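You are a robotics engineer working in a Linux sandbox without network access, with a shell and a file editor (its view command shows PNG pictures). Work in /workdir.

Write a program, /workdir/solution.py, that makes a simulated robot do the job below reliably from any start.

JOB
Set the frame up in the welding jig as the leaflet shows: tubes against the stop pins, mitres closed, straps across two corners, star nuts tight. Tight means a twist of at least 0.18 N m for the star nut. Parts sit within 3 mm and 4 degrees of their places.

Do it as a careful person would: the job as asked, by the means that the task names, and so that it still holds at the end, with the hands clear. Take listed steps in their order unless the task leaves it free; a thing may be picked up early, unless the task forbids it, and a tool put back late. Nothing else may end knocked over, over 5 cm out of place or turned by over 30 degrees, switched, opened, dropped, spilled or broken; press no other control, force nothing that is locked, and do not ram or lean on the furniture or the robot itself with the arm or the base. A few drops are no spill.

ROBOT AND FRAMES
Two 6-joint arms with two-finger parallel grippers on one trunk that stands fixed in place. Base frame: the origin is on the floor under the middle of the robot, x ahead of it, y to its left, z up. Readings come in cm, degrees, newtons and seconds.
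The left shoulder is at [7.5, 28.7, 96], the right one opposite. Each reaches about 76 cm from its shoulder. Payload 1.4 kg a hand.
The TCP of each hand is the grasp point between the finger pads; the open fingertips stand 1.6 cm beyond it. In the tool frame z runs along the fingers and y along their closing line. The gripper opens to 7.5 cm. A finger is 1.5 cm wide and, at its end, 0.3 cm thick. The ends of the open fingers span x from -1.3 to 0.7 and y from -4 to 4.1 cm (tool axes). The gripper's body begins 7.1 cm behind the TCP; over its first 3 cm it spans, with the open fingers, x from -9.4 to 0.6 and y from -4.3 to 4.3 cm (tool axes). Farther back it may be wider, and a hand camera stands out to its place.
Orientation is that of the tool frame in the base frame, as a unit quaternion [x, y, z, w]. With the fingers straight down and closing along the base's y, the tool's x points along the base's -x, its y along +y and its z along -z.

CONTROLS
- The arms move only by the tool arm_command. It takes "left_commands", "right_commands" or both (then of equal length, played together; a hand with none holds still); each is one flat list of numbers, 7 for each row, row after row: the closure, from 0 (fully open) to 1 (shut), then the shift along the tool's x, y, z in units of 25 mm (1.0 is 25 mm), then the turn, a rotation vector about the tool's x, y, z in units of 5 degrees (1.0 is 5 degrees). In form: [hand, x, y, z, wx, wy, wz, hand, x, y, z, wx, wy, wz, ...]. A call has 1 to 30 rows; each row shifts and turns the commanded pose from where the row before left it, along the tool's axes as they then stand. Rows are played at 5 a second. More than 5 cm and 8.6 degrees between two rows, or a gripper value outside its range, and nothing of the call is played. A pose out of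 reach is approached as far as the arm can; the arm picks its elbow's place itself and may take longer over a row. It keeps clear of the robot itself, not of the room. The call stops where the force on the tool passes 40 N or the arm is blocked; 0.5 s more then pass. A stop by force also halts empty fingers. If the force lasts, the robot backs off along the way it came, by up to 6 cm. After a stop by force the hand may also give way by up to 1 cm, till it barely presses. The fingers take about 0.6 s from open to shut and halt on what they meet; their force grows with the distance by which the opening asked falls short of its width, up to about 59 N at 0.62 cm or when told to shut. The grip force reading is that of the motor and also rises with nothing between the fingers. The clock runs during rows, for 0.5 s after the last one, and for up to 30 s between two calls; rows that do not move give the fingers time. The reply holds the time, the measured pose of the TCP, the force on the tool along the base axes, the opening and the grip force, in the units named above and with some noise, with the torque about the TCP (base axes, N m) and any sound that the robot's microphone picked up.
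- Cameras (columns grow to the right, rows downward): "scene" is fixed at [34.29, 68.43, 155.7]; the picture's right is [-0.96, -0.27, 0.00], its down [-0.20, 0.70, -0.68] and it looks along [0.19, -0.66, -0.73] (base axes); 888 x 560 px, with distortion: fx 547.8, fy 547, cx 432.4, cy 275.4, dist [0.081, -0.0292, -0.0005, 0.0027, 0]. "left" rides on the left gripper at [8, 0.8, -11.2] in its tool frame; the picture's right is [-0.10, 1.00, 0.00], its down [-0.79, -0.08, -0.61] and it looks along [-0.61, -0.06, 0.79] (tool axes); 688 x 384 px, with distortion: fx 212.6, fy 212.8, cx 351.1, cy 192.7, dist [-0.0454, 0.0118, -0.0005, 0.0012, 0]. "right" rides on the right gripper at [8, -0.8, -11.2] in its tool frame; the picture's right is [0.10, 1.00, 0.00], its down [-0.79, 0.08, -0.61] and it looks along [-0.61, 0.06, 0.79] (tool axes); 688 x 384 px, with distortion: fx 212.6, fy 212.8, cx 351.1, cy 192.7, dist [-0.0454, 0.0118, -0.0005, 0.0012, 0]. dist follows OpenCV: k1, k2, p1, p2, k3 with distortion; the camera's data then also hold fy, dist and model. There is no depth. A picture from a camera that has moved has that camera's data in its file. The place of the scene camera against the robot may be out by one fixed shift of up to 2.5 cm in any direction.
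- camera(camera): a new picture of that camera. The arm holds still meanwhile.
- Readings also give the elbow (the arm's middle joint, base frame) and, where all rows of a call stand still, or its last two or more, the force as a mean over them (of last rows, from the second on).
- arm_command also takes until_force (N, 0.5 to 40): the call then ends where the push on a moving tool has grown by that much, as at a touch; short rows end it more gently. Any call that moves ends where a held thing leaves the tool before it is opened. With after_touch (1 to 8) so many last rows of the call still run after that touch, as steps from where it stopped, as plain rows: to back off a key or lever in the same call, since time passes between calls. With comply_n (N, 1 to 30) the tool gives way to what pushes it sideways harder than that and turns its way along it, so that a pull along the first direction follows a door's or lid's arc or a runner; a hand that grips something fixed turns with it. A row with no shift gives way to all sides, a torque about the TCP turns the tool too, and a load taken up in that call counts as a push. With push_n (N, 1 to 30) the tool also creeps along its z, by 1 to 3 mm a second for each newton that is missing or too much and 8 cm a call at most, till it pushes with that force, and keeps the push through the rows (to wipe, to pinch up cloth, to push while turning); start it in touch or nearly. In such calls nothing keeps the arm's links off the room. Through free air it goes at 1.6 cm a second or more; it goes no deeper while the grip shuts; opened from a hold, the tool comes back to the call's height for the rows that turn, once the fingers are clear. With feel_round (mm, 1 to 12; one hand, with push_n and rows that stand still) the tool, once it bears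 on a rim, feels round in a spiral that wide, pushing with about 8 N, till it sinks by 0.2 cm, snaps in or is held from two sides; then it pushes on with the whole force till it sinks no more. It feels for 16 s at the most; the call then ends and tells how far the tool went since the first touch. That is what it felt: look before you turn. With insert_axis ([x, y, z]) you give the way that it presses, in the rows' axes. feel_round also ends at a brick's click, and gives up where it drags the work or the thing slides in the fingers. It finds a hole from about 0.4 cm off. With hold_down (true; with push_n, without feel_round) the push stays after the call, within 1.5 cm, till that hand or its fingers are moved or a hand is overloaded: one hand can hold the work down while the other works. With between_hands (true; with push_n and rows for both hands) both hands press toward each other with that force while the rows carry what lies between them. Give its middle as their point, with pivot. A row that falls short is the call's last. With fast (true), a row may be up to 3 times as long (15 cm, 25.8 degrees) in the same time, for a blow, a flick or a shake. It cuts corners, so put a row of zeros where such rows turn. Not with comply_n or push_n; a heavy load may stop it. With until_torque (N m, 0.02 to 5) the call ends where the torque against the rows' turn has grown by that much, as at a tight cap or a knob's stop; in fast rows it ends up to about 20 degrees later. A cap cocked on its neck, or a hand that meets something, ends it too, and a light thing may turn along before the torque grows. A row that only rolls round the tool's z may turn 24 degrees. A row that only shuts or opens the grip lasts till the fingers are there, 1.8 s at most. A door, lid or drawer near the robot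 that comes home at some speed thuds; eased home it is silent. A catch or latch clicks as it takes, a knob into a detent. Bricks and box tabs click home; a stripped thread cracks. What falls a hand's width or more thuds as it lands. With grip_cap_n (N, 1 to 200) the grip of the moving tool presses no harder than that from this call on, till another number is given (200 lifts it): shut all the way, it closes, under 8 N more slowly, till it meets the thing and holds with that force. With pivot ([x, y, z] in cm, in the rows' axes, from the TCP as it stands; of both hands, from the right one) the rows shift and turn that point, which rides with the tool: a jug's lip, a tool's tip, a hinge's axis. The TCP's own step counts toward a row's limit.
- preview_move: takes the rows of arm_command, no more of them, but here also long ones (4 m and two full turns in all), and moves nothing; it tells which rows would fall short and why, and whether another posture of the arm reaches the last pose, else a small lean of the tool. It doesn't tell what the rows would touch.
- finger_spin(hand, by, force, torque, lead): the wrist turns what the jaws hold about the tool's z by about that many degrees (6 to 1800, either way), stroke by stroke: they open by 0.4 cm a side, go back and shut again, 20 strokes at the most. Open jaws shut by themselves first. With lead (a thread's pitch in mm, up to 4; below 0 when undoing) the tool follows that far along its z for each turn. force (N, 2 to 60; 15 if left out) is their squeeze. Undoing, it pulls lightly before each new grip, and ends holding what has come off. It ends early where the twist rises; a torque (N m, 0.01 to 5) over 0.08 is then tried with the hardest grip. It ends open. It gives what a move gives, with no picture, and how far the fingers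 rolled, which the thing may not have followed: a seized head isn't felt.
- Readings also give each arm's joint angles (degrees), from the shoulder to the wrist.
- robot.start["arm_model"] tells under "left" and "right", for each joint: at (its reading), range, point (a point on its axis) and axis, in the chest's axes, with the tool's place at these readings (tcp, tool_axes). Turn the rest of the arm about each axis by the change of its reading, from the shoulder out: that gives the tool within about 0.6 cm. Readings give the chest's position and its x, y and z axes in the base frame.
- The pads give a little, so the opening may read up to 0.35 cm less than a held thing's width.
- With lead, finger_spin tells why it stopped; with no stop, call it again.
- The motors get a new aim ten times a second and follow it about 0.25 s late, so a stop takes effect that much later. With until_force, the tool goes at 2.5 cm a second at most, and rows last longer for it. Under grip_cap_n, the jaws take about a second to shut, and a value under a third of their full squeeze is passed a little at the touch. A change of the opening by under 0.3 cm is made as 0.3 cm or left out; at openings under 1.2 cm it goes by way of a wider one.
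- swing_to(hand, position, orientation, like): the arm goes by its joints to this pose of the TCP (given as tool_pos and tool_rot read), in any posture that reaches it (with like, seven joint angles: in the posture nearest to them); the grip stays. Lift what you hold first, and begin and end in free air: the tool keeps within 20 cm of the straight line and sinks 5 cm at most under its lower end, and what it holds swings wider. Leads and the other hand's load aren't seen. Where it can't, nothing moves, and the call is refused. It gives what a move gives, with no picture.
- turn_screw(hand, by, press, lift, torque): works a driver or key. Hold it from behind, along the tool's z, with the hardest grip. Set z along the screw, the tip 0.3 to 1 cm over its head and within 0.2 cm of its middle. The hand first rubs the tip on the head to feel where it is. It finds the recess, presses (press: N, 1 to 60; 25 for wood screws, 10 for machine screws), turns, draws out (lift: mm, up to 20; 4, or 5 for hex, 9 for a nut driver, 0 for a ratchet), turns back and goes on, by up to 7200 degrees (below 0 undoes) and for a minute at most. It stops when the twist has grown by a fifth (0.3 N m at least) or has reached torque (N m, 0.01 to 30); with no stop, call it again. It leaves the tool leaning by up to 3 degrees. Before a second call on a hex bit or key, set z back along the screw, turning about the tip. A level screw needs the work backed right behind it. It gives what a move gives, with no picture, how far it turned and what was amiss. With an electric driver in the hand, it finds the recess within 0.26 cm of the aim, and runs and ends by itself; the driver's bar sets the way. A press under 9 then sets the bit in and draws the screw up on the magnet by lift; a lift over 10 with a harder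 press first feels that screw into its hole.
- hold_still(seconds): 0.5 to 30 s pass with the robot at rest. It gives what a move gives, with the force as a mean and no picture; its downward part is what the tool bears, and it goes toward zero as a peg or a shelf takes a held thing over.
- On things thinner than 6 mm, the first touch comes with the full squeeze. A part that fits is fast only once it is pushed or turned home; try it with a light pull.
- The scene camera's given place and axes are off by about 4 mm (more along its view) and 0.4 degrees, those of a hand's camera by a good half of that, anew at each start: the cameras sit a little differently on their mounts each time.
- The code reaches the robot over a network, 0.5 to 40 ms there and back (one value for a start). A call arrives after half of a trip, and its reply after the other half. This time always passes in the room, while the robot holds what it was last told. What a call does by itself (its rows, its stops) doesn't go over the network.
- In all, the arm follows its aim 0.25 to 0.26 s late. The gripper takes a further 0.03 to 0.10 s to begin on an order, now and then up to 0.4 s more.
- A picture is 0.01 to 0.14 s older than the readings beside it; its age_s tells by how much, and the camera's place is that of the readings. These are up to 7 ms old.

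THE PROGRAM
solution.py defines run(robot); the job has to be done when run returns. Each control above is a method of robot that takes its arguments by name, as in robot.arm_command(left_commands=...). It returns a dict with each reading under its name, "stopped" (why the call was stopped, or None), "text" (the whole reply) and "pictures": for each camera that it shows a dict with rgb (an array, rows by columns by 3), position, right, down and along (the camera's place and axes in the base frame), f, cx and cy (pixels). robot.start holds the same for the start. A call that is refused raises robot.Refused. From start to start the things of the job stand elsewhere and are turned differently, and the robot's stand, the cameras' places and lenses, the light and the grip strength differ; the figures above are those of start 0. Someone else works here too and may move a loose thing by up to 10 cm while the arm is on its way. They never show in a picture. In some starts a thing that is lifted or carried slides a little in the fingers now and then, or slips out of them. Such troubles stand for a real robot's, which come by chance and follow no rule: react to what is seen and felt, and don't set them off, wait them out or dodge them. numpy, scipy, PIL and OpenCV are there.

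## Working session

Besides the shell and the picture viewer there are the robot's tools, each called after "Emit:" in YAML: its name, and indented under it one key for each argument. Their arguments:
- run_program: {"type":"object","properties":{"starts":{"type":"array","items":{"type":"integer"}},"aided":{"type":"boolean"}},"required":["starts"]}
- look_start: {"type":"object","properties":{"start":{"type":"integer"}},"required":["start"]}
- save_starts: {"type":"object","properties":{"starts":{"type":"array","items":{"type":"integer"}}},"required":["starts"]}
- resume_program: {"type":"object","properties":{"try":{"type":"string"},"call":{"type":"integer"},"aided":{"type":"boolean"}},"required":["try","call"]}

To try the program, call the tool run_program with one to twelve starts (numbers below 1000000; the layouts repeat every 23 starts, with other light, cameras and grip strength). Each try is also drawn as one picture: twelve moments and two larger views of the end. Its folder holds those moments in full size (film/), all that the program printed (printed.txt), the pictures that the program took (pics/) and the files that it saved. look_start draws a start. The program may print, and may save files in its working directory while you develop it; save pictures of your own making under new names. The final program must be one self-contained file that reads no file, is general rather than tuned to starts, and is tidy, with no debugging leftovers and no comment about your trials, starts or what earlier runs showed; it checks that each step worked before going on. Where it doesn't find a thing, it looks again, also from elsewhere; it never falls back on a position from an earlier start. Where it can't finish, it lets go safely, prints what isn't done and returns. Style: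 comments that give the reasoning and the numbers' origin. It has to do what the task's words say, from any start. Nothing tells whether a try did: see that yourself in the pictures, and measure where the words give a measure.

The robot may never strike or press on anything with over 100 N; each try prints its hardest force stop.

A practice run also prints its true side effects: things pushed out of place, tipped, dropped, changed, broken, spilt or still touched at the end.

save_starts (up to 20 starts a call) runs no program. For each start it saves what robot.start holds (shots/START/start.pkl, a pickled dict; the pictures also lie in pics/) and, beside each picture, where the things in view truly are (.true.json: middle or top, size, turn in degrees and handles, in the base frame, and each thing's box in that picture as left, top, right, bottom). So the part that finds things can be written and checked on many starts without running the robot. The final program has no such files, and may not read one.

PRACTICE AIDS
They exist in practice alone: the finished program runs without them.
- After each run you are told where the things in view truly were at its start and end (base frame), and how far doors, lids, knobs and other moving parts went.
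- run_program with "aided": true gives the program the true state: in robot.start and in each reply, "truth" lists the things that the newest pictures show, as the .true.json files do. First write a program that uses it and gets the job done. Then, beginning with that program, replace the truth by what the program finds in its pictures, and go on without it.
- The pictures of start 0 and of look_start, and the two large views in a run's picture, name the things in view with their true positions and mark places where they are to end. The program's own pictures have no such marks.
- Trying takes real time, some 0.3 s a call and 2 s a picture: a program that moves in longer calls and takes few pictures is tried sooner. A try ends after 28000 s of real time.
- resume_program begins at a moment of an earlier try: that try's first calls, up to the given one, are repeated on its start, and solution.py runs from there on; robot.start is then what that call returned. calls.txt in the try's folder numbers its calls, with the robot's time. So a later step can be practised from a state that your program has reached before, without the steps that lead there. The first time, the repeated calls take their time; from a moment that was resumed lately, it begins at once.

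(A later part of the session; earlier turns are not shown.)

Emit:
run_program:
  starts: [58,59,60,61,62,63,64,65]
  aided: true

```text
start 58: the program ran to its end; ended at 1122 s after 566 calls; force stops 0; side effects: none; picture: runs/039_start58/film.png
truly, at the start (base frame, cm): red stop pin middle [59.0, 0.5, 76.2], turned 118.0 degrees; red stop pin middle [63.3, -5.4, 76.2], turned -112.0 degrees; red stop pin middle [63.0, -11.2, 76.2], turned 98.0 degrees; red stop pin middle [66.2, -23.8, 76.2], turned 144.0 degrees; long mitred tube middle [65.0, 35.1, 75.0], turned -70.0 degrees; long mitred tube middle [53.0, 40.2, 75.0], turned -95.0 degrees; short mitred tube middle [38.7, 45.5, 75.0], turned 15.0 degrees; short mitred tube middle [39.2, 34.7, 75.0], turned -77.0 degrees; corner strap middle [31.6, -10.9, 74.5], turned -71.0 degrees; corner strap middle [38.2, -9.8, 74.5], turned -96.0 degrees; star nut middle [46.1, -7.7, 75.0], turned -19.0 degrees; star nut middle [35.4, -20.9, 75.0], turned -72.0 degrees; stop pin holder middle [53.5, -18.1, 75.2], turned -90.0 degrees
truly, at the end (base frame, cm): red stop pin middle [48.5, 23.0, 76.8], turned 130.0 degrees; red stop pin middle [43.5, 23.0, 76.8], turned -67.0 degrees; red stop pin middle [38.5, 18.0, 76.8], turned 112.0 degrees; red stop pin middle [38.5, 3.0, 76.8], turned 144.0 degrees; long mitred tube middle [51.4, 10.4, 77.6], turned 90.0 degrees; long mitred tube middle [40.8, 10.4, 77.6], turned -90.0 degrees; short mitred tube middle [46.0, 0.4, 77.6], turned 0.0 degrees; short mitred tube middle [46.1, 20.7, 77.6], turned -180.0 degrees; corner strap middle [43.6, 18.0, 79.1], turned 45.0 degrees; corner strap middle [48.5, 2.9, 79.1], turned -135.0 degrees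; star nut middle [48.5, 3.0, 80.6], turned -168.0 degrees; star nut middle [43.5, 18.0, 80.6], turned -141.0 degrees
END [566 1122s cpu53] troubles 0 undone 0 [] 391 MB

start 59: the program ran to its end; ended at 1077 s after 508 calls; force stops 0; side effects: none; picture: runs/039_start59/film.png
truly, at the start (base frame, cm): red stop pin middle [48.7, -7.0, 75.2], turned 106.0 degrees; red stop pin middle [57.6, -11.2, 76.7], turned -74.0 degrees; red stop pin middle [59.0, -16.1, 76.7], turned -74.0 degrees; red stop pin middle [66.8, -28.0, 76.2], turned -1.0 degrees; long mitred tube middle [63.0, 37.1, 75.0], turned 132.0 degrees; long mitred tube middle [50.8, 42.2, 75.0], turned -90.0 degrees; short mitred tube middle [43.4, 47.4, 75.0], turned -92.0 degrees; short mitred tube middle [38.4, 37.5, 75.0], turned 8.0 degrees; corner strap middle [32.3, -6.5, 74.5], turned 131.0 degrees; corner strap middle [42.3, -4.7, 74.5], turned -77.0 degrees; star nut middle [31.4, -21.7, 75.0], turned -110.0 degrees; star nut middle [42.3, -15.4, 75.0], turned -28.0 degrees; large gear wheel middle [47.5, -77.2, 74.8], turned -90.0 degrees
truly, at the end (base frame, cm): red stop pin middle [38.5, 23.0, 76.8], turned 34.0 degrees; red stop pin middle [48.5, 28.0, 76.8], turned -31.0 degrees; red stop pin middle [38.5, 8.0, 76.8], turned -179.0 degrees; red stop pin middle [43.5, 28.0, 76.8], turned -2.0 degrees; long mitred tube middle [51.3, 15.5, 77.6], turned 90.0 degrees; long mitred tube middle [40.8, 15.5, 77.6], turned -90.0 degrees; short mitred tube middle [46.1, 25.8, 77.6], turned -180.0 degrees; short mitred tube middle [46.0, 5.2, 77.6], turned 0.0 degrees; corner strap middle [43.5, 23.0, 79.1], turned -135.0 degrees; corner strap middle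 [48.5, 8.0, 79.1], turned 45.0 degrees; star nut middle [48.5, 8.0, 80.6], turned -95.0 degrees; star nut middle [43.5, 23.0, 80.6], turned -46.0 degrees; large gear wheel middle [47.5, -77.2, 74.8], turned -90.0 degrees
! the left arm was stopped in row 4 (left hand): the held thing left the tool; the commanded pose is now the m
END [508 1077s cpu60] troubles 1 undone 0 [] 391 MB

start 60: the program ran to its end; ended at 1083 s after 534 calls; force stops 0; side effects: none; picture: runs/039_start60/film.png
truly, at the start (base frame, cm): red stop pin middle [60.6, 1.0, 76.2], turned 146.0 degrees; red stop pin middle [67.6, -4.4, 76.2], turned 150.0 degrees; red stop pin middle [56.2, -25.9, 76.2], turned -32.0 degrees; long mitred tube middle [55.6, 45.8, 75.0], turned -82.0 degrees; long mitred tube middle [49.4, 50.3, 75.0], turned -90.0 degrees; short mitred tube middle [35.3, 59.7, 75.0], turned -22.0 degrees; short mitred tube middle [38.9, 46.7, 75.0], turned -93.0 degrees; corner strap middle [37.2, -1.2, 74.5], turned -63.0 degrees; corner strap middle [45.8, -0.5, 74.5], turned -98.0 degrees; star nut middle [46.4, -22.8, 75.0], turned 108.0 degrees; star nut middle [42.3, -11.5, 75.0], turned -67.0 degrees; large gear wheel middle [47.5, -72.2, 74.8], turned -90.0 degrees
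truly, at the end (base frame, cm): red stop pin middle [38.5, 28.0, 76.8], turned 150.0 degrees; red stop pin middle [38.5, 13.0, 76.8], turned 163.0 degrees; long mitred tube middle [51.3, 20.5, 77.6], turned 90.0 degrees; long mitred tube middle [40.7, 20.4, 77.6], turned -90.0 degrees; short mitred tube middle [45.9, 10.3, 77.6], turned 0.0 degrees; short mitred tube middle [46.1, 30.7, 77.6], turned -180.0 degrees; corner strap middle [43.5, 28.0, 79.1], turned 45.0 degrees; corner strap middle [48.5, 12.9, 79.1], turned -135.0 degrees; star nut middle [48.5, 13.0, 80.6], turned 150.0 degrees; star nut middle [43.5, 28.0, 80.6], turned -138.0 degrees; large gear wheel middle [47.5, -72.2, 74.8], turned -90.0 degrees; long gear shaft middle [56.5, -72.8, 78.3], turned -90.0 degrees
END [534 1083s cpu49] troubles 0 undone 0 [] 391 MB

start 61: the program ran to its end; ended at 1058 s after 494 calls; force stops 0; side effects: none; picture: runs/039_start61/film.png
truly, at the start (base frame, cm): red stop pin middle [59.5, 13.5, 76.2], turned -176.0 degrees; red stop pin middle [48.3, -3.3, 76.7], turned -92.0 degrees; red stop pin middle [48.1, -8.5, 76.7], turned -92.0 degrees; red stop pin middle [59.5, 0.7, 76.2], turned 59.0 degrees; long mitred tube middle [61.1, 53.7, 75.0], turned -62.0 degrees; long mitred tube middle [47.2, 59.1, 75.0], turned -94.0 degrees; short mitred tube middle [33.6, 64.5, 75.0], turned -95.0 degrees; short mitred tube middle [31.3, 47.6, 75.0], turned -121.0 degrees; corner strap middle [29.9, 7.2, 74.5], turned 54.0 degrees; corner strap middle [39.8, -2.2, 74.5], turned -100.0 degrees; star nut middle [30.1, -9.9, 75.0], turned 83.0 degrees; star nut middle [39.4, -13.0, 75.0], turned -34.0 degrees; large gear wheel middle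 [42.5, -67.2, 74.8], turned -90.0 degrees; stop pin holder middle [48.2, -5.9, 75.2], turned -92.0 degrees; long gear shaft middle [51.5, -67.8, 78.3], turned -90.0 degrees
truly, at the end (base frame, cm): red stop pin middle [38.5, 38.0, 76.8], turned -40.0 degrees; red stop pin middle [43.5, 38.0, 76.8], turned -167.0 degrees; red stop pin middle [33.5, 18.0, 76.8], turned 74.0 degrees; red stop pin middle [33.5, 33.0, 76.8], turned 134.0 degrees; long mitred tube middle [46.2, 25.5, 77.6], turned 90.0 degrees; long mitred tube middle [35.8, 25.5, 77.6], turned -90.0 degrees; short mitred tube middle [41.1, 15.3, 77.6], turned 0.0 degrees; short mitred tube middle [41.0, 35.8, 77.6], turned -180.0 degrees; corner strap middle [43.5, 18.0, 79.1], turned -135.0 degrees; corner strap middle [38.6, 33.0, 79.1], turned 45.0 degrees; star nut middle [38.5, 33.0, 80.6], turned 92.0 degrees; star nut middle [43.5, 18.0, 80.6], turned 142.0 degrees; large gear wheel middle [42.5, -67.2, 74.8], turned -90.0 degrees; long gear shaft middle [51.5, -67.8, 78.3], turned -90.0 degrees; large gear wheel middle [42.5, -76.7, 74.8], turned -90.0 degrees; short gear shaft middle [51.5, -73.0, 77.5], turned -90.0 degrees
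END [494 1058s cpu50] troubles 0 undone 0 [] 392 MB

start 62: the program ran to its end; ended at 1171 s after 588 calls; force stops 0; side effects: none; picture: runs/039_start62/film.png
truly, at the start (base frame, cm): red stop pin middle [54.7, -5.8, 76.2], turned -58.0 degrees; red stop pin middle [59.3, -14.4, 76.2], turned 40.0 degrees; red stop pin middle [72.6, -18.9, 76.2], turned 110.0 degrees; red stop pin middle [48.6, -31.0, 76.2], turned -145.0 degrees; long mitred tube middle [61.3, 38.1, 75.0], turned 126.0 degrees; long mitred tube middle [49.4, 37.9, 75.0], turned -94.0 degrees; short mitred tube middle [39.3, 53.5, 75.0], turned 122.0 degrees; short mitred tube middle [35.6, 33.8, 75.0], turned 31.0 degrees; corner strap middle [31.5, -6.2, 74.5], turned -111.0 degrees; corner strap middle [43.5, -10.5, 74.5], turned -59.0 degrees; star nut middle [33.9, -27.1, 75.0], turned 63.0 degrees; star nut middle [41.1, -26.1, 75.0], turned -111.0 degrees; stop pin holder middle [53.5, -18.1, 75.2], turned -90.0 degrees
truly, at the end (base frame, cm): red stop pin middle [48.5, 23.0, 76.8], turned 13.0 degrees; red stop pin middle [38.5, 18.0, 76.8], turned 100.0 degrees; red stop pin middle [38.5, 3.0, 76.8], turned -145.0 degrees; long mitred tube middle [51.3, 10.6, 77.6], turned 90.0 degrees; long mitred tube middle [40.9, 10.6, 77.6], turned -90.0 degrees; short mitred tube middle [46.1, 20.8, 77.6], turned -179.0 degrees; short mitred tube middle [46.0, 0.4, 77.6], turned 0.0 degrees; corner strap middle [43.5, 18.0, 79.1], turned 45.0 degrees; corner strap middle [48.5, 3.0, 79.1], turned -136.0 degrees; star nut middle [43.5, 18.0, 80.6], turned -4.0 degrees; star nut middle [48.5, 3.0, 80.6], turned 75.0 degrees
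END [588 1171s cpu55] troubles 0 undone 0 [] 391 MB

start 63: the program ran to its end; ended at 1046 s after 519 calls; force stops 0; side effects: none; picture: runs/039_start63/film.png
truly, at the start (base frame, cm): red stop pin middle [64.8, -3.4, 76.2], turned -36.0 degrees; red stop pin middle [59.2, 2.1, 76.2], turned 3.0 degrees; red stop pin middle [60.7, -19.3, 76.2], turned -20.0 degrees; red stop pin middle [49.7, -24.8, 76.2], turned -131.0 degrees; long mitred tube middle [62.8, 55.6, 75.0], turned -147.0 degrees; long mitred tube middle [48.9, 49.0, 75.0], turned -87.0 degrees; short mitred tube middle [38.9, 60.7, 75.0], turned -112.0 degrees; short mitred tube middle [39.0, 42.5, 75.0], turned -6.0 degrees; corner strap middle [39.1, -0.6, 74.5], turned -36.0 degrees; corner strap middle [47.1, 1.9, 74.5], turned -81.0 degrees; star nut middle [34.1, -11.6, 75.0], turned -164.0 degrees; star nut middle [42.7, -8.6, 75.0], turned -104.0 degrees; stop pin holder middle [53.5, -8.1, 75.2], turned -90.0 degrees; large gear wheel middle [47.5, -72.2, 74.8], turned -90.0 degrees
truly, at the end (base frame, cm): red stop pin middle [38.5, 28.0, 76.8], turned -19.0 degrees; red stop pin middle [38.5, 13.0, 76.8], turned 169.0 degrees; long mitred tube middle [51.4, 20.5, 77.6], turned 90.0 degrees; long mitred tube middle [40.8, 20.5, 77.6], turned -90.0 degrees; short mitred tube middle [46.1, 30.7, 77.6], turned -180.0 degrees; short mitred tube middle [45.9, 10.3, 77.6], turned 0.0 degrees; corner strap middle [43.6, 28.0, 79.1], turned 45.0 degrees; corner strap middle [48.5, 13.1, 79.1], turned 45.0 degrees; star nut middle [48.5, 13.0, 80.6], turned 57.0 degrees; large gear wheel middle [47.5, -72.2, 74.8], turned -90.0 degrees; long gear shaft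 middle [56.5, -72.8, 78.3], turned -90.0 degrees
END [519 1046s cpu51] troubles 0 undone 0 [] 391 MB

start 64: the program ran to its end; ended at 1053 s after 494 calls; force stops 0; side effects: none; picture: runs/039_start64/film.png
truly, at the start (base frame, cm): red stop pin middle [58.5, -10.2, 76.7], turned -86.0 degrees; red stop pin middle [58.9, -15.3, 76.7], turned -86.0 degrees; red stop pin middle [39.5, -25.3, 76.2], turned -109.0 degrees; red stop pin middle [51.0, -21.6, 76.2], turned -173.0 degrees; long mitred tube middle [66.7, 40.5, 75.0], turned 97.0 degrees; long mitred tube middle [54.2, 37.2, 75.0], turned -78.0 degrees; short mitred tube middle [44.3, 44.0, 75.0], turned 63.0 degrees; short mitred tube middle [39.2, 28.1, 75.0], turned 157.0 degrees; corner strap middle [36.7, -13.9, 74.5], turned 13.0 degrees; corner strap middle [48.0, -13.1, 74.5], turned -105.0 degrees; star nut middle [33.2, -30.6, 75.0], turned 171.0 degrees; star nut middle [42.9, -37.3, 75.0], turned -65.0 degrees; stop pin holder middle [59.1, -17.9, 75.2], turned -86.0 degrees
truly, at the end (base frame, cm): red stop pin middle [48.5, 23.0, 76.8], turned 5.0 degrees; red stop pin middle [38.5, 18.0, 76.8], turned -11.0 degrees; red stop pin middle [43.5, 23.0, 76.8], turned -109.0 degrees; red stop pin middle [38.5, 3.0, 76.8], turned -172.0 degrees; long mitred tube middle [51.4, 10.5, 77.6], turned 90.0 degrees; long mitred tube middle [40.9, 10.5, 77.6], turned -90.0 degrees; short mitred tube middle [46.0, 0.3, 77.6], turned 0.0 degrees; short mitred tube middle [46.1, 20.8, 77.6], turned -180.0 degrees; corner strap middle [48.5, 2.9, 79.1], turned 45.0 degrees; corner strap middle [43.5, 18.0, 79.1], turned 45.0 degrees; star nut middle [43.5, 18.0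, 80.6], turned -168.0 degrees; star nut middle [48.5, 3.0, 80.6], turned -87.0 degrees
END [494 1053s cpu54] troubles 0 undone 0 [] 389 MB

start 65: the program ran to its end; ended at 1096 s after 548 calls; force stops 0; side effects: none; picture: runs/039_start65/film.png
truly, at the start (base frame, cm): red stop pin middle [60.7, 5.9, 76.2], turned -49.0 degrees; red stop pin middle [53.5, -10.5, 76.7], turned -90.0 degrees; red stop pin middle [60.3, -10.3, 76.2], turned 132.0 degrees; red stop pin middle [72.0, -22.0, 76.2], turned -54.0 degrees; long mitred tube middle [61.4, 45.6, 75.0], turned 128.0 degrees; long mitred tube middle [50.4, 45.4, 75.0], turned -92.0 degrees; short mitred tube middle [37.6, 52.4, 75.0], turned 26.0 degrees; short mitred tube middle [42.0, 41.2, 75.0], turned 40.0 degrees; corner strap middle [35.2, -9.4, 74.5], turned -108.0 degrees; corner strap middle [43.2, -8.5, 74.5], turned -91.0 degrees; star nut middle [39.0, -20.4, 75.0], turned 57.0 degrees; star nut middle [46.2, -26.8, 75.0], turned 60.0 degrees; stop pin holder middle [53.5, -13.1, 75.2], turned -90.0 degrees
truly, at the end (base frame, cm): red stop pin middle [48.5, 28.0, 76.8], turned -18.0 degrees; red stop pin middle [38.5, 8.0, 76.8], turned -75.0 degrees; red stop pin middle [43.5, 28.0, 76.8], turned 169.0 degrees; red stop pin middle [38.5, 23.0, 76.8], turned -55.0 degrees; long mitred tube middle [51.3, 15.5, 77.6], turned 90.0 degrees; long mitred tube middle [40.8, 15.6, 77.6], turned -90.0 degrees; short mitred tube middle [45.9, 5.3, 77.6], turned 0.0 degrees; short mitred tube middle [46.1, 25.7, 77.6], turned -180.0 degrees; corner strap middle [43.4, 23.0, 79.1], turned 45.0 degrees; corner strap middle [48.5, 8.1, 79.1], turned 46.0 degrees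; star nut middle [43.5, 23.0, 80.6], turned 62.0 degrees; star nut middle [48.5, 8.0, 80.6], turned -97.0 degrees; large gear wheel middle [47.5, -77.2, 74.8], turned -90.0 degrees
END [548 1096s cpu57] troubles 0 undone 0 [] 391 MB
```

View /workdir/runs/039_start63/film.png

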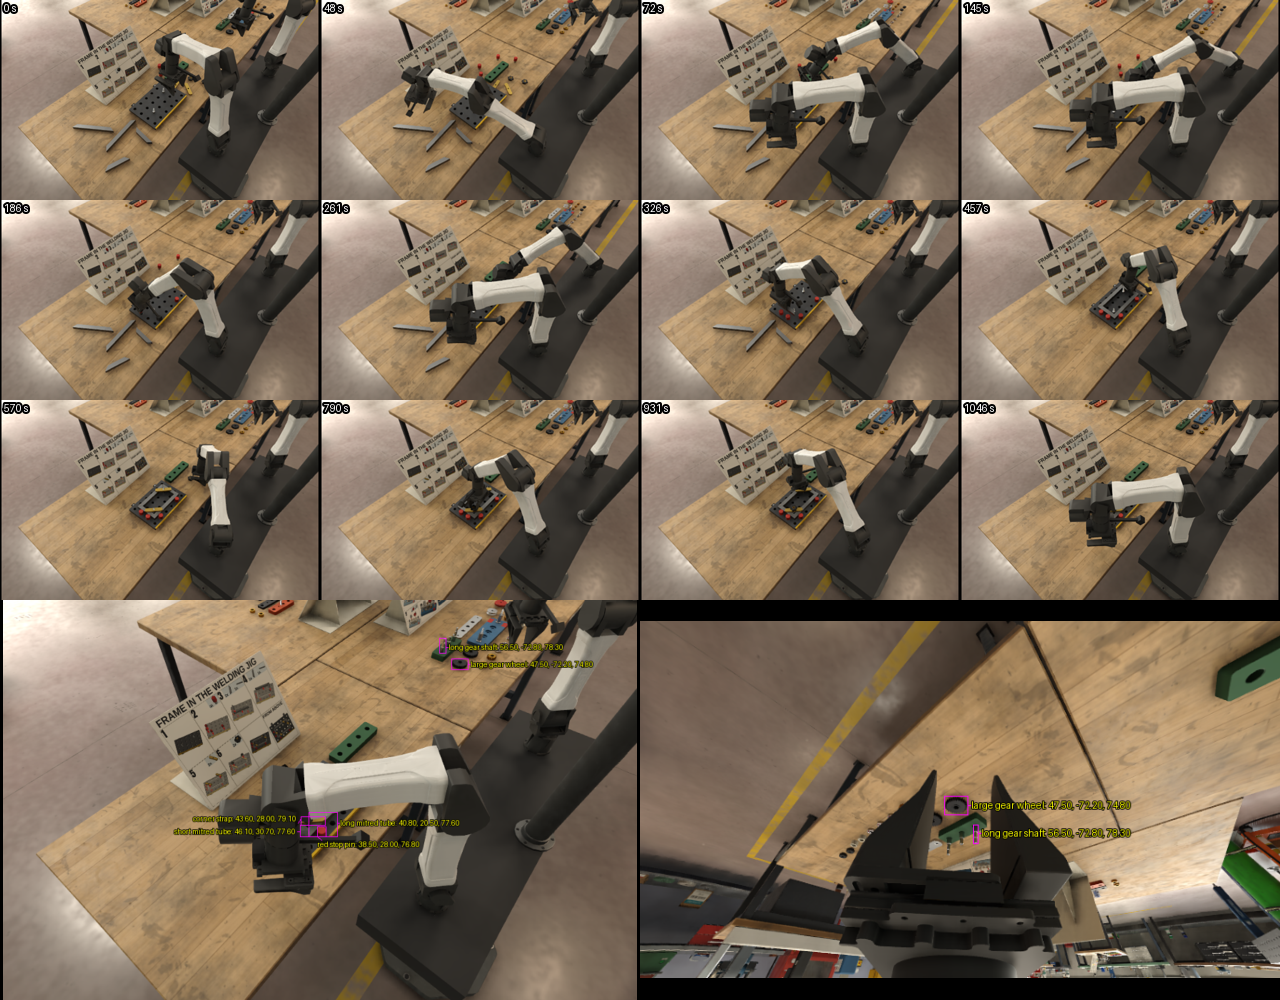

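```bash
cd /workdir && for s in 58 59 60 61 62 63 64 65; do echo "== $s"; grep -E "stroke|resists|   nut " runs/039_start$s/dbg.txt | cut -c1-90 | awk '/stroke/{printf "%s | ", $0} /resists/{last=$3} /nut/{if(last!=""){printf "twist %s %s\n", last, $0; last=""}}'; done; ls runs/039_start63 runs/039_start63/film
```

```text
== 58
   stroke left 168.0 0.0 | twist 0.47    nut [-2.51  7.5   6.74] 0.12 0.58
   stroke left 168.0 10.000000000000012 | twist 0.48    nut [ 2.5  -7.5   6.62] -0.0 0.59
== 59
   stroke left 168.0 0.0 | twist 0.46    nut [-2.51  7.49  6.76] 0.14 0.59
   stroke left 168.0 4.999999999999992 | twist 0.48    nut [ 2.49 -7.49  6.73] 0.11 0.56
== 60
   stroke left 168.0 0.0 | twist 0.51    nut [-2.49  7.51  6.69] 0.07 0.6
   stroke left 168.0 0.0 | twist 0.5    nut [ 2.5  -7.5   6.69] 0.07 0.6
== 61
   stroke left 168.0 0.0 | twist 0.56    nut [-2.5   7.51  6.74] 0.12 0.56
   stroke left 168.0 0.0 | twist 0.46    nut [ 2.51 -7.5   6.72] 0.1 0.56
== 62
   stroke left 168.0 0.0 | twist 0.52    nut [-2.5   7.5   6.72] 0.1 0.58
   stroke left 168.0 10.000000000000012 | twist 0.5    nut [ 2.49 -7.5   6.66] 0.04 0.6
== 63
   stroke left 168.0 0.0 | twist 0.51    nut [-2.5   7.51  6.7 ] 0.08 0.56
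   stroke left 168.0 0.0 | twist 0.47    nut [ 2.5  -7.5   6.69] 0.07 0.52
== 64
   stroke left 168.0 0.0 | twist 0.46    nut [-2.51  7.5   6.75] 0.13 0.58
   stroke left 168.0 10.000000000000012 | twist 0.55    nut [ 2.49 -7.5   6.68] 0.06 0.59
== 65
   stroke left 168.0 0.0 | twist 0.5    nut [-2.5   7.51  6.72] 0.1 0.59
   stroke left 168.0 0.0 | twist 0.63    nut [ 2.51 -7.51  6.68] 0.06 0.6
runs/039_start63:
calls.txt
dbg.txt
film
film.png
log.pkl
moves.pkl
pics
printed.txt
snap115.pkl
snap135.pkl
snap162.pkl
snap187.pkl
snap211.pkl
snap225.pkl
snap258.pkl
snap283.pkl
snap297.pkl
snap304.pkl
snap322.pkl
snap344.pkl
snap350.pkl
snap370.pkl
snap390.pkl
snap40.pkl
snap451.pkl
snap515.pkl
snap57.pkl
snap89.pkl
solution.py

runs/039_start63/film:
00_0s.png
01_48s.png
02_72s.png
03_145s.png
04_186s.png
05_261s.png
06_326s.png
07_457s.png
08_570s.png
09_790s.png
10_931s.png
11_1046s.png
```

```bash
cd /workdir && cat src/30_arm.py
```

```text
# ---------------------------------------------------------------- the arms

# Link lengths and the elbow's built-in bend, from robot.start["arm_model"].  Joints here
# are: swivel, shoulder, elbow, wrist pitch, wrist yaw and roll, signed alike for both arms.
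SHOULDER_OUT, UPPER_ARM, FOREARM, WRIST_LINK, ELBOW_BEND = 2.0, 26.4, 25.22, 7.4, 13.77
WRIST = np.array([-4.4, 0.0, -16.63])       # where yaw and roll axes cross, in the tool's frame
JOINT_LOW = np.array([-140, -85, ELBOW_BEND, -88, -88, -118])
JOINT_HIGH = np.array([140, 118, 175, 88, 88, 118])
ROW_UNITS = np.array([2.5, 2.5, 2.5, 5, 5, 5])
# A moving joint trails its aim by its friction over its stiffness (measured, degrees): so much
# when unburdened, and so much more under its full burden.
TRAIL, TRAIL_BURDENED = np.array([0.31, 0.47, 0.57, 0.33, 0.43, 0.44]), np.array([0, 0.35, 0, 0.25, 0, 0])
YIELD = np.array([0.72, 0.72, 0.72, 5.7, 5.7, 5.7]) / 100       # degrees that a joint gives to 1 N cm (measured)

# What the readings miss, as mean and spread of each unknown: the mount's shift and tilt,
# the joints' zero points, their sag under gravity, the gears' play, the camera's seat, and
# a remainder in each joint that lasts only while the posture does.
MOUNT, ZERO, SAG, PLAY, SEAT, REST = (slice(0, 6), slice(6, 12), slice(12, 16), slice(16, 22),
                                      slice(22, 28), slice(28, 34))
ERROR_MEAN = np.r_[np.zeros(12), 0.3, 0.2, 0.6, -0.4, 0.18, 0.05, 0.03, 0.02, 0.06, 0.05, np.zeros(12)]
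ERROR_SPREAD = np.r_[3, 3, 1.5, 1, 1, 4, 0.3, 1, 1, 3, 3, 3, 0.3, 0.4, 0.4, 0.3, 0.05, [0.03] * 5,
                     [0.25] * 3, [0.25] * 3, 0.06, 0.06, 0.08, 0.1, 0.1, 0.1]


def forward(q):
    """The tool's pose from the arm's mount, for any array of joint readings."""
    swivel, shoulder, elbow, pitch, yaw, roll = np.moveaxis(q, -1, 0)
    slants = np.stack([shoulder, shoulder + elbow - ELBOW_BEND, shoulder + elbow + pitch], -1) * DEG
    links = np.array([[UPPER_ARM], [FOREARM], [WRIST_LINK]])
    plane = turn(2, swivel)
    R = plane @ turn(1, shoulder + elbow + pitch) @ turn(0, yaw) @ turn(2, roll)
    return pose(R, plane[..., 0] * (SHOULDER_OUT + np.sin(slants) @ links) + UP * (np.cos(slants) @ links) - R @ WRIST)


def backward(T):
    """The joints (elbow up) for any array of tool poses from the mount; NaN out of reach."""
    R = T[..., :3, :3]
    wrist = T[..., :3, 3] + R @ WRIST
    swivel = np.degrees(np.arctan2(wrist[..., 1], wrist[..., 0]))
    M = turn(2, -swivel) @ R
    slope = np.arctan2(M[..., 0, 2], M[..., 2, 2]) % (2 * np.pi)
    out = norm(wrist[..., :2]) - SHOULDER_OUT - WRIST_LINK * np.sin(slope)
    high = wrist[..., 2] - WRIST_LINK * np.cos(slope)
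    cosine = (out ** 2 + high ** 2 - UPPER_ARM ** 2 - FOREARM ** 2) / (2 * UPPER_ARM * FOREARM)
    bend = np.arccos(np.where(abs(cosine) <= 1, cosine, np.nan))
    shoulder = np.arctan2(out, high) - np.arctan2(FOREARM * np.sin(bend), UPPER_ARM + FOREARM * cosine)
    elbow = bend + ELBOW_BEND * DEG
    return np.stack([swivel * DEG, shoulder, elbow, slope - shoulder - elbow,
                     -np.arcsin(np.clip(M[..., 1, 2], -1, 1)), np.arctan2(M[..., 1, 0], M[..., 1, 1])], -1) / DEG


def burden(q):
    """The share of the arm's own weight that bears on each joint."""
    upper, fore, hand = np.sin(np.radians([q[..., 1], q[..., 1] + q[..., 2] - ELBOW_BEND, q[..., 1:4].sum(-1)]))
    none = np.zeros_like(upper)
    return np.stack([none, upper + 0.6 * fore + 0.1 * hand, fore + 0.2 * hand, hand, np.sin(q[..., 4] * DEG), none], -1)


def joint_room(q):
    """Degrees to the nearest joint's end; each cm of reach left in the elbow counts as 3 degrees."""
    reach = (UPPER_ARM + FOREARM) * (1 - np.cos((q[..., 2] - ELBOW_BEND) / 2 * DEG))
    return np.nan_to_num(np.minimum(np.minimum(q - JOINT_LOW, JOINT_HIGH - q).min(-1), 3 * reach), nan=-99)


class Arm:
    """One arm with its hand and camera, and a Kalman filter of what its readings miss."""

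    def __init__(self, robot, side):
        self.robot, self.side = robot, side
        self.sign = 1 if side == "left" else -1
        model = robot.start["arm_model"][side]
        self.mount = pose(p=(*model["point"][0][:2], robot.start["chest position"][2]))
        self.opening = self.asked = FULL_OPENING
        self.note(robot.start)
        axes = Rotation.from_matrix(np.array(model["tool_axes"]).T).as_matrix()
        self.camera = inverse(pose(axes, robot.start[side + "_tool_pos"])) @ View(robot.start["pictures"][side]).T
        self.base = self.mount                   # the mount in the jig's frame, once that is found
        self.errors, self.spread = ERROR_MEAN.copy(), np.diag(ERROR_SPREAD ** 2)
        self.slack = np.zeros(6)                 # on which flank of its gear each joint lies, -1 to 1
        self.q_seen = self.q
        self.aim = None                          # the commanded pose, where it is known
        self.load = None                         # the held part, with its pose in the tool's frame
        self.wood = None                         # the bench's hues in this camera
        self.find_seat(View(robot.start["pictures"][side]))
        self.field = View(robot.start["pictures"][side])         # what the camera sees past the open hand
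        self.field.paint(self.field.free, hand_solids(FULL_OPENING), self.lens(), 6)
        self.field.free = ndimage.minimum_filter(self.field.free, 15, mode="constant")

    # ---- readings and the model

    def note(self, reply):
        """Takes in a reply.  The joints read to 0.1 degree only; the tool's place refines them."""
        j = reply[self.side + "_joint angles"]
        q = np.array([-self.sign * j[0], j[1], j[3], j[4], -self.sign * (j[5] - 90), -self.sign * j[6]])
        place = np.array(reply[self.side + "_tool_pos"]) - self.mount[:3, 3]
        miss, J = slopes(lambda s: forward(q + s)[:3, 3] - place, 6)
        self.q = q - np.linalg.solve(J.T @ J + 0.1 * np.eye(6), J.T @ miss)
        self.opening, self.reply = reply[self.side + "_opening"], reply
        return reply

    def bent(self, q, errors):
        """What the joints truly are beyond their readings q."""
        return errors[ZERO] + errors[REST] + burden(q) * np.r_[0, errors[SAG], 0] - errors[PLAY] * self.slack

    def droop(self, q):
        """How far the joints give under the load's weight."""
        if self.load is None:
            return np.zeros(6)
        _, rise = slopes(lambda s: apply(forward(q + s), self.load.place)[2], 6)
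        return -YIELD * self.load.kind.weight * rise / DEG

    def tool(self, q=None, errors=None):
        """The tool's true pose at the readings q, or now."""
        q, errors = self.q if q is None else q, self.errors if errors is None else errors
        return nudged(self.base, errors[MOUNT]) @ forward(q + self.bent(q, errors))

    def lens(self, errors=None):
        """The camera's true pose in the tool's frame."""
        return nudged(self.camera, (self.errors if errors is None else errors)[SEAT])

    def joints(self, T):
        """The readings at which the tool truly is at T (any array of poses)."""
        true = backward(inverse(nudged(self.base, self.errors[MOUNT])) @ T)
        return true - self.bent(true - self.errors[ZERO], self.errors)

    def play(self, T):
        """How many degrees of joint travel are left at any array of tool poses; below 0 out of reach."""
        # The slab that carries the arms ends 10 cm ahead of their mounts; the other arm waits 60 cm aside.
        ahead = apply(inverse(self.base) @ T, [WRIST, self.camera[:3, 3], (0, 0, 0)])
        clear = (ahead[..., 0] > (17, 14, 18)).all(-1) & (self.sign * ahead[..., 2, 1] > -50)
        return np.where(clear, joint_room(self.joints(T)), -99)

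    def holding(self, goal, shift):
        """The tool's pose that has the load so far from the goal."""
        return shifted(goal @ inverse(self.load.T), shift)

    def over(self, goal):
        """How high the load is over the goal."""
        return (self.tool() @ self.load.T - goal)[2, 3]

    def picture(self):
        view = View(self.robot.camera(camera=self.side)["pictures"][self.side])
        view.T = self.tool() @ self.lens()
        view.paint(view.free, hand_solids(self.opening), self.lens(), 2)
        return view

    def find_seat(self, view):
        """Measures how the camera sits on the hand, by the outline of the wide open fingers."""
        points, outward, along = finger_outline(FULL_OPENING)
        view.free[:] = 1
        prior, seat = inverse(self.spread[SEAT, SEAT]), self.errors[SEAT].copy()
        for reach in (7, 4, 3, 2, 2):
            found, normal, rise = find_edges(view, view.grey, points, outward, along, reach, nudged(self.camera, seat))
            misses, J = slopes(lambda s: ((view.project(points, nudged(self.camera, seat + s)) - found)
                                          * normal).sum(1), 6)
            step, info, _ = robust_step(misses, J, np.clip(rise / 3 - 0.5, 0, 1), prior,
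                                        seat - self.errors[SEAT], reach / 2.5)
            seat += step
        self.errors[SEAT], self.spread[SEAT, SEAT] = seat, inverse(prior + info)

    def learn(self, view, holes):
        """Corrects the view's pose and the arm's model by the holes; says whether any were seen."""
        keep = np.ones(len(self.errors))
        keep[REST] = np.exp(-norm(self.q - self.q_seen) / 15 - 0.3)
        self.q_seen = self.q
        self.errors = ERROR_MEAN + keep * (self.errors - ERROR_MEAN)
        self.spread = self.spread * np.outer(keep, keep) + np.diag((1 - keep ** 2) * ERROR_SPREAD ** 2)
        view.T = expected = self.tool() @ self.lens()
        _, H = slopes(lambda s: gap(expected, self.tool(errors=self.errors + s) @ self.lens(self.errors + s)),
                      len(self.errors))
        doubt = H @ self.spread @ H.T
        info = sight_plate(view, holes, doubt)
        if info is not None:
            gain = self.spread @ H.T @ inverse(doubt)
            self.errors = self.errors + gain @ gap(expected, view.T)
            self.spread = self.spread - gain @ (doubt - inverse(inverse(doubt) + info)) @ gain.T
        view.tool, view.doubt = view.T @ inverse(self.lens()), H @ self.spread @ H.T
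        return info is not None

    def anchor(self, view):
        """Finds the plate anywhere in a view and takes its frame from then on; says whether it did."""
        T = search_plate(view)
        if T is None:
            return False
        # The mount stands upright, so only the place and the heading are taken over.
        seen = view.T @ inverse(T)
        self.base = inverse(flat(seen[0, 3], seen[1, 3], TABLE_HEIGHT, heading(seen[:3, 0]))) @ self.mount
        return self.learn(view, HOLES)

    # ---- moving

    def swing(self, q):
        """Goes to the readings q through free air, which also fixes the commanded pose anew."""
        T = self.mount @ forward(q)
        s = -self.sign
        like = [s * q[0], q[1], 0, q[2], q[3], 90 + s * q[4], s * q[5]]
        before = self.q
        try:
            reply = self.note(self.robot.swing_to(
                hand=self.side, position=T[:3, 3].tolist(), like=[float(a) for a in like],
                orientation=Rotation.from_matrix(T[:3, :3]).as_quat().tolist()))
        except self.robot.Refused as refusal:
            raise Trouble(f"the {self.side} arm may not swing there: {refusal}")
        self.slack = np.clip(self.slack + (self.q - before) / 0.2, -1, 1)
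        self.aim = None if reply["stopped"] else forward(q)

    def send(self, aims, openings=None, **options):
        """Plays joint aims as rows, five a second."""
        if self.aim is None:
            self.aim = forward(self.q)
        openings = np.broadcast_to(self.asked if openings is None else openings, len(aims))
        rows = []
        for q, opening in zip(aims, openings):
            pieces = 2
            while pieces > 1:       # a row may shift by 5 cm and turn by 8.6 degrees at most
                step = gap(pose(), inverse(self.aim) @ forward(q))
                pieces = int(max(norm(step[:3]) / 4.9, norm(step[3:]) / 8.5)) + 1
                # Rows count to two decimals; rounding here keeps the commanded pose known exactly.
                row = np.round(step / pieces / ROW_UNITS, 2)
                self.aim = self.aim @ nudged(pose(), row * ROW_UNITS)
                rows.append([round(1 - opening / FULL_OPENING, 2), *row])
        self.asked = openings[-1]
        for first in range(0, len(rows), 30):
            try:
                reply = self.note(self.robot.arm_command(
                    **{self.side + "_commands": np.ravel(rows[first:first + 30]).tolist()}, **options))
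            except self.robot.Refused as refusal:
                self.aim = None
                raise Trouble(f"the {self.side} arm refused a move: {refusal}")
            if reply["stopped"]:
                self.aim = None
                raise Stopped(f"the {self.side} arm was {reply['stopped']}")

    def follow(self, path, openings=None, free=True, **options):
        """Leads the joints along a path of readings, aiming ahead of each by what it trails."""
        path = np.array(path)
        if joint_room(path).min() < 0.2:
            raise Trouble(f"the {self.side} arm cannot reach there")
        before, passed, lead, aims = self.q, self.q, np.zeros(6), []
        for q in path:
            moves = abs(q - passed) > 0.04
            lead = np.where(moves, np.sign(q - passed), lead)
            self.slack = np.clip(self.slack + (q - before) / 0.2, -1, 1)
            passed, before = np.where(moves, q, passed), q
            aims.append(q - self.droop(q) + lead * (TRAIL + TRAIL_BURDENED * abs(burden(q))))
        # A row to arrive, then the aim goes back to where friction holds the joints both ways.
        aims += [aims[-1], path[-1] - self.droop(path[-1])]
        self.send(np.clip(aims, JOINT_LOW + 0.3, JOINT_HIGH - 0.3), openings, **options)
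        if free:        # in free air, half of a miss is chance and half a drift of the commanded pose
            self.aim = forward(backward(self.aim) - 0.5 * (path[-1] - self.q))

    def sweep(self, *stations, opening=None, speed=15.0):
        """Moves the joints evenly from station to station, easing in and out; opens on the way."""
        stations = np.array([self.q, *stations])
        fine = np.linspace(0, len(stations) - 1, 20 * len(stations))
        path = np.stack([np.interp(fine, np.arange(len(stations)), joint) for joint in stations.T], -1)
        poses = forward(path)
        steps = np.array([gap(A, B) for A, B in zip(poses, poses[1:])])
        # Rows per step; a turn of 1.8 degrees counts like 1 cm, as in the rows' own limits.
        size = np.max([norm(steps[:, :3]), norm(steps[:, 3:]) / 1.8, abs(np.diff(path[:, :3], axis=0)).max(1) / 1.5], 0)
        rows = np.r_[0, np.cumsum(size * 5 / speed + 1e-6)]
        # Two rows at rest follow, since a picture is a little older than the readings beside it.
        at = np.r_[eased(int(rows[-1]) + 2), 1, 1] * rows[-1]
        self.follow(np.stack([np.interp(at, rows, joint) for joint in path.T], -1), opening)

    def glide(self, T, speed=8.0, free=True):
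        """Moves the tool straight to T at about speed cm/s."""
        start = self.tool()
        step = gap(start, T)
        count = int(max(norm(step[:3]), norm(step[3:]) / 2.5) * 5 / speed) + 1
        self.follow(self.joints(np.array([nudged(start, s * step) for s in eased(count)])), free=free)

    def settle(self, T, within, point=(0, 0, 0), tries=8):
        """Corrects till a point of the tool is that near to where T has it; height counts a third.

        Each correction ends about 1.2 mm off at random, so the measure is eased with every try.
        """
        for done in range(tries):
            if norm((apply(T, point) - apply(self.tool(), point)) * (1, 1, 0.33)) < within * (1 + done / 8):
                return
            self.glide(T)

    def grip(self, opening):
        """Opens or shuts the fingers to this width while the arm stands; returns the width read."""
        self.send([self.q if self.aim is None else backward(self.aim)], opening)
        return self.opening
```

```bash
cd /workdir && cat src/25_find.py
```

```text
# ---------------------------------------------------------------- seeing the parts

def ramp(value, low, high):
    return np.clip((value - low) / (high - low), 0, 1)


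def hues(rgb):
    """Log ratios red/green and green/blue, which light and shade hardly change."""
    return -np.diff(np.log(rgb + 8))


def wood_hue(view):
    """The hues of the bench round the plate: the reference that takes out a camera's colour cast."""
    points = grid((2, 0), (14, 30), 0, 1.0)
    points = points[(abs(points[..., :2]) > np.add(PLATE_HALF, 2)).any(-1) & view.sees(points)]
    return np.median(hues(view.sample(view.rgb, view.project(points))), 0)


def tint_maps(view, wood):
    """How red, yellow, green and grey each pixel is, from 0 to 1.

    The ramps lie about half way between the wood's hues and those of the parts in glare.
    """
    warm, sunny = np.moveaxis(hues(cv2.GaussianBlur(view.rgb, (0, 0), 0.6)) - wood, -1, 0)
    red, green = ramp(warm, 0.22, 0.45), ramp(-warm, 0.28, 0.42)
    neither = (1 - red) * (1 - green)
    return {"red": red, "green": green, "grey": ramp(-sunny, 0.07, 0.17) * neither, "light": np.log(view.grey + 8),
            "yellow": ramp(sunny - 0.6 * warm, 0.12, 0.24) * ramp(sunny, 0, 0.1) * neither}


def detail(eye, points):
    """Pixels to the cm on a level surface, in its foreshortened direction (the lens has f = 212)."""
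    way = eye - points
    return 212 * np.maximum(way[..., 2], 0) / (way ** 2).sum(-1)


def in_sight(view, points, others):
    """Which points show in the picture, hidden neither by the hand nor by other things."""
    seen, eye = view.sees(points), view.T[:3, 3]
    for other in others:
        if seen.any() and norm(other.place - points.mean(0)) < 24:
            seen &= ~other.hides(eye, points)
    return seen


def find_seams(view, points, outward, along):
    """Seeks a thin dark line between two tubes across each point: how far out it begins, and how wide it is.

    A seam is about 70 % dark, so its width follows from the light that it swallows.  It counts
    as wide where there is no tube on both sides of it.
    """
    across = np.arange(-0.6, 0.61, 0.05)
    lines = points[:, None] + across[:, None] * outward[:, None]
    shade = sum(view.sample(view.grey, view.project(lines + side * along[:, None])) + 1 for side in (-0.15, 0, 0.15))
    ends = shade[:, [0, -1]]
    dark = np.maximum(0.99 - shade / ends.min(1)[:, None], 1e-6)
    width = np.where(ends.max(1) < 1.3 * ends.min(1), dark.sum(1) * 0.05 / 0.7, 1)
    return dark ** 2 @ across / (dark ** 2).sum(1) - width / 2, width


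def outline_misses(view, part, others, reach):
    """Compares a part's edges with a picture: their misses in pixels, slopes and weights.

    Of flat things only the upper face counts, as their sides mirror the bench.  An edge counts
    where the part's own colour lies just inside it.
    """
    kind, camera = part.kind, inverse(part.T) @ view.T
    face = max(kind.faces, key=lambda face: face.normal @ (part.T[2, :3] + 0.7 * unit(camera[:3, 3])))
    pieces = [prism.edges(camera[:3, 3]) for prism in kind.prisms] if kind is PIN else [face.rim, face.circles]
    points, outward, along = np.concatenate(pieces, 1)
    world, away = apply(part.T, points), outward @ part.T[:3, :3].T
    # At a mitre, a tube ends where the dark gap begins, not where the next tube does.
    tubes = [other for other in others if other.kind in TUBES and kind in TUBES]
    apart, beyond = (np.min([np.full(len(world), 9)] + [tube.distance(world + out * away - 0.5 * UP) for tube in tubes], 0)
                     for out in (0, 0.7))
    seen = in_sight(view, world, others + [part] * (kind is PIN)) & ((beyond < 0) | (apart > 0.4))
    begin, width = np.zeros(len(world)), np.ones(len(world))
    if (mitre := seen & (beyond < 0)).any():
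        begin[mitre], width[mitre] = find_seams(view, world[mitre], away[mitre], along[mitre] @ part.T[:3, :3].T)
    seen &= width > 0.015           # a mitre that is quite shut tells nothing
    if not seen.any():
        return np.zeros(0), np.zeros((0, 6)), np.zeros(0)
    found, normal, rise = find_edges(view, view.rgb, points[seen], outward[seen], along[seen], reach, camera, mitre[seen])
    thin = width[seen] < 0.15
    found[thin], rise[thin] = view.project(world + begin[:, None] * away)[seen][thin], 100 * width[seen][thin] + 1.5
    own, world = view.sample(view.tints[kind.tint], found - 2 * normal), world[seen]
    coloured = (np.arange(len(points)) < pieces[0].shape[1])[seen]
    weight = ramp(rise, 1.5, 5) * np.where(coloured, own, 1 - own if kind is PIN else 1)
    misses = ((view.project(world + 0.01 * np.eye(4, 3, -1)[:, None]) - found) * normal).sum(-1)
    slope = (misses[1:] - misses[0]).T / 0.01
    return misses[0], np.c_[slope, np.cross(world - part.place, slope) * DEG], weight


def freedom(shift, spin, axes=np.eye(3), pivot=np.zeros(3)):
    """The information of a prior with these spreads along and about three axes through a pivot."""
    A = np.kron(np.eye(2), axes.T)
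    A[:3, 3:] = axes.T @ np.cross(np.eye(3), pivot).T * DEG
    return A.T @ np.diag(1 / np.r_[shift, spin] ** 2.0) @ A


# A thing that is there has a fit of 0.4 to 0.95, and where it has gone the fit is under 0.2.
FOUND, STILL_THERE = 0.38, 0.27
RESTING = freedom((1.5, 1.5, 0.01), (0.05, 0.05, 15))
TUMBLED = freedom((1.5, 1.5, 1), (12, 12, 15))
ON_STUD = freedom((0.03, 0.03, 0.4), (0.3, 0.3, 15))


def fit_part(views, part, others, prior=RESTING, reaches=(6, 4, 2.5, 2)):
    """The part, moved onto its edges in the pictures; each may show it displaced by its own doubt.

    Its fit is the share of the edges in sight that are found, its seen how many are in sight,
    and its apparent pose the one in the last picture.
    """
    T, offsets = part.T, np.zeros((len(views), 3))
    if part.kind is PIN:            # a turn about its own axis does not show
        prior = prior + freedom((1e3, 1e3, 1e3), (1e3, 1e3, 0.01), T[:3, :3])
    prior = block_diag(prior, *(inverse(view.doubt_at(part.place)) for view in views))
    for reach in reaches:
        misses, J, weights = zip(*(outline_misses(view, Part(part.kind, shifted(T, offset)), others, reach)
                                   for view, offset in zip(views, offsets)))
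        step, _, agree = robust_step(np.concatenate(misses), np.c_[np.vstack(J), block_diag(*(j[:, :3] for j in J))],
                                     np.concatenate(weights), prior, np.r_[gap(part.T, T), offsets.ravel()], reach / 2)
        T, offsets = nudged(T, step[:6]), offsets + step[6:].reshape(-1, 3)
    fitted = Part(part.kind, T)
    fitted.seen, fitted.apparent = len(agree), shifted(T, offsets[-1])
    fitted.share = agree.sum() / max(len(agree), 0.4 * len(part.kind.prisms[0].outline))
    # A tube that lies shifted along itself still has its long edges in place, but not its ends.
    sideways = np.vstack(J)[:, :3] @ T[:3, :2]
    found, shown = ((sideways.T * weights) @ sideways + 20 * np.eye(2) for weights in (agree, 1))
    fitted.worst = np.linalg.eigvals(np.linalg.solve(shown, found)).real.min()
    fitted.fit = min(fitted.share, fitted.worst + 0.15)
    return fitted


def from_above(views, tint, points, others):
    """How much of a tint the pictures show at the points, the finer views counting more."""
    total, weights = 0, 1.0
    for view in views:
        uv, shown, free = view.project(points), view.tints[tint].copy(), view.free.copy()
        for other in others:
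            solid, camera = [other.kind.prisms[0].corners], inverse(other.T) @ view.T
            if other.kind is PLATE and points[0, 0, 2] < PLATE_TOP:     # it hides what is lower
                view.paint(free, solid, camera, 1)
            elif other.kind is not PLATE and other.kind.tint == tint:   # what is known must not be found again
                view.paint(shown, solid, camera, 1)
        # A pixel's width and the doubt of the camera's pose both blur the place.
        blur = 1 / np.clip(detail(view.T[:3, 3], points), 0.01, 8) ** 2 + np.trace(view.doubt_at(points.mean((0, 1)))) / 3
        weight = view.sample(free, uv) / blur
        total, weights = total + weight * view.sample(shown, uv), weights + weight
    return (total / weights).astype(np.float32)


def stencil(outline, step, bore=0.0):
    """A filter that gives the mean inside an outline less the mean in a band round it and in its bore."""
    half = int(norm(outline).max() / step) + 5
    inside = np.zeros((2 * half + 1,) * 2, np.uint8)
    cv2.fillPoly(inside, [np.rint((outline[:, ::-1] / step + half) * 16).astype(np.int32)], 1, shift=4)
    band = cv2.dilate(inside, np.ones((5, 5), np.uint8)) - inside
    radii = norm(grid((0, 0), half, 0, 1)) * step
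    inside = cv2.erode(inside, np.ones((3, 3), np.uint8)) * (radii >= 1.2 * bore)
    band = band + 5 * (radii < 0.8 * bore)
    return (inside / inside.sum() - band / band.sum()).astype(np.float32)


def peaks(score, least, count):
    """The cells of a map's highest local maxima."""
    cells = np.argwhere((score == ndimage.maximum_filter(score, 7)) & (score > least))
    return [tuple(cell) for cell in cells[np.argsort(-score[tuple(cells.T)])[:count]]]


def over_plate(points, margin=0.0):
    return (abs(points[..., :2]) < np.add(PLATE_HALF, margin)).all(-1)


def flat_spots(views, kind, others, middle, reach, support):
    """Level poses on a support of some height at which a flat thing's top face fits its colour."""
    points = grid(middle, reach, support + kind.top - kind.bottom, 0.25)
    shown, yaws = from_above(views, kind.tint, points, others), np.arange(0, kind.period, 3)
    if kind.tint == "grey":
        near = over_plate(points, 2.5)
        if points[0, 0, 2] > PLATE_TOP and near.any():      # the plate is grey too, but darker than a tube
            light = from_above(views, "light", points, [])
            shown[near] *= ramp(abs(light - np.median(light[near])), 0.1, 0.35)[near]
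        shown -= cv2.morphologyEx(shown, cv2.MORPH_OPEN, np.ones((25, 25)))     # floor and leaflet are over 6 cm broad
    outline = at_height(kind.prisms[0].outline, 0)
    scores = np.array([cv2.filter2D(shown, -1, stencil((outline @ turn(2, yaw).T)[:, :2], 0.25, kind.bore),
                                    borderType=cv2.BORDER_REPLICATE) for yaw in yaws])
    return [flat(*points[cell][:2], support - kind.bottom, yaws[scores[:, cell[0], cell[1]].argmax()] + flip)
            for cell in peaks(scores.max(0), 0.3, 4) for flip in ((0, 180) if kind.period == 360 else (0,))]


def slanted(slant, step):
    """Turns that lean the z axis over by slant, toward all sides."""
    return list(turn(2, np.arange(0, 360, step)) @ turn(1, slant))


def flat_guesses(views, kind, others, middle, reach, dropped):
    """Poses of a flat thing with their priors: on the bench, and once dropped also rolled over or on other things."""
    level, aslant = [np.eye(3)], [turn(1, pitch) for pitch in (-12, 0, 12)]
    if dropped and kind in TUBES:
        level += [turn(0, 90), turn(0, -90)]
        aslant = [pitched @ rolled for pitched in aslant for rolled in level]
    elif dropped and kind is NUT:   # it comes to rest on its back, on its rim, or on rim and boss
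        level, aslant = level + [turn(0, 180)], slanted(20, 120) + slanted(45, 45) + slanted(90, 45) + slanted(160, 120)
    guesses = []
    for support in (0, 1.3, PLATE_TOP, PLATE_TOP + 2) if dropped else (0,):
        for T in flat_spots(views, kind, others, middle, reach, support):
            if support == 0 or support >= PLATE_TOP and over_plate(T[:3, 3]):
                guesses += [(T @ pose(R), RESTING) for R in level]
            if support or dropped and kind is NUT:
                guesses += [(T @ pose(R), TUMBLED) for R in aslant]
    return guesses


def pin_guesses(views, others, middle, reach):
    """Poses of a pin under the reddest places, with their priors."""
    upright, fallen = [np.eye(3)], slanted(90, 30) + [turn(1, 180)]
    disc, guesses, reddest = stencil(circle(16)[:, :2] * 1.2, 0.25).clip(-0.004), [], []
    # What the pin rests on, and its head's height there.
    for ground, z, turns in ((None, 1.24, fallen), (None, 3.2, upright), (HOLDER, 3.7, upright + fallen),
                             (PLATE, PLATE_TOP + 1.2, upright + fallen), (PLATE, PLATE_TOP + 3.2, upright)):
        points = grid(middle, reach, z, 0.25)
        score = cv2.filter2D(from_above(views, "red", points, others), -1, disc)
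        reddest += [(score[cell], points[cell]) for cell in peaks(score, 0.35, 1)]
        for other in others:
            if other.kind in (HOLDER, PLATE):
                inside = other.distance(points * (1, 1, 0) + UP) < -0.5
                score *= inside if other.kind is ground else ~inside
        if ground in (None, *(other.kind for other in others)):
            guesses += [(pose(R, points[cell]), RESTING) for cell in peaks(score, 0.35, 2) for R in turns]
    for _, place in sorted(reddest, key=lambda entry: -entry[0])[:2]:
        guesses += [(pose(R, place), TUMBLED) for slant in (25, 55, 85) for R in slanted(slant, 60)]
    return guesses


def finest(views, place):
    """The four views that show a place in most detail."""
    return sorted((view for view in views if view.sees(place[None])[0]), key=lambda view: -detail(view.T[:3, 3], place))[:4]


def plausible(part, prior, others):
    """Whether a thing can be at this pose."""
    if any(other.kind is not STUD and other.distance(part.place) < 0 for other in others):
        return False
    if prior is TUMBLED:            # it is clearly aslant and not in the bench
        upward = abs(part.T[2, 1:3]).max() if part.kind in TUBES else abs(part.T[2, 2])
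        return upward < np.cos(3 * DEG) and apply(part.T, part.kind.points)[:, 2].min() > -0.4
    sunk = part.kind is PIN and part.T[2, 2] > 0.9 and over_plate(part.place) and part.place[2] < PLATE_TOP + 2
    return not sunk or norm(HOLES[:, :2] - part.place[:2]).min() < 0.3


def seek(views, kind, others, guesses, caution):
    """The best fitting thing of a kind that any of the guesses leads to; or None.  Caution asks for a better fit."""
    def merit(entry):               # more freedom always fits a little better
        return entry[0].fit - 0.12 * (entry[1] is TUMBLED)

    found = [(Part(kind, T), prior, finest(views, T[:3, 3])) for T, prior in guesses]
    for reaches, keep in (((6, 3), 5), ((3, 2, 2), 1)):
        found = [(fit_part(best, part, others, prior, (10, 7) * (prior is TUMBLED and keep > 1) + reaches), prior, best)
                 for part, prior, best in found if best]
        found = sorted((entry for entry in found if plausible(*entry[:2], others)), key=merit, reverse=True)[:keep]
    least = FOUND if kind in (PIN, NUT) else 0.5         # long straight edges are everywhere, but easy to see
    return found[0][0] if found and found[0][0].fit > least + caution else None
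```

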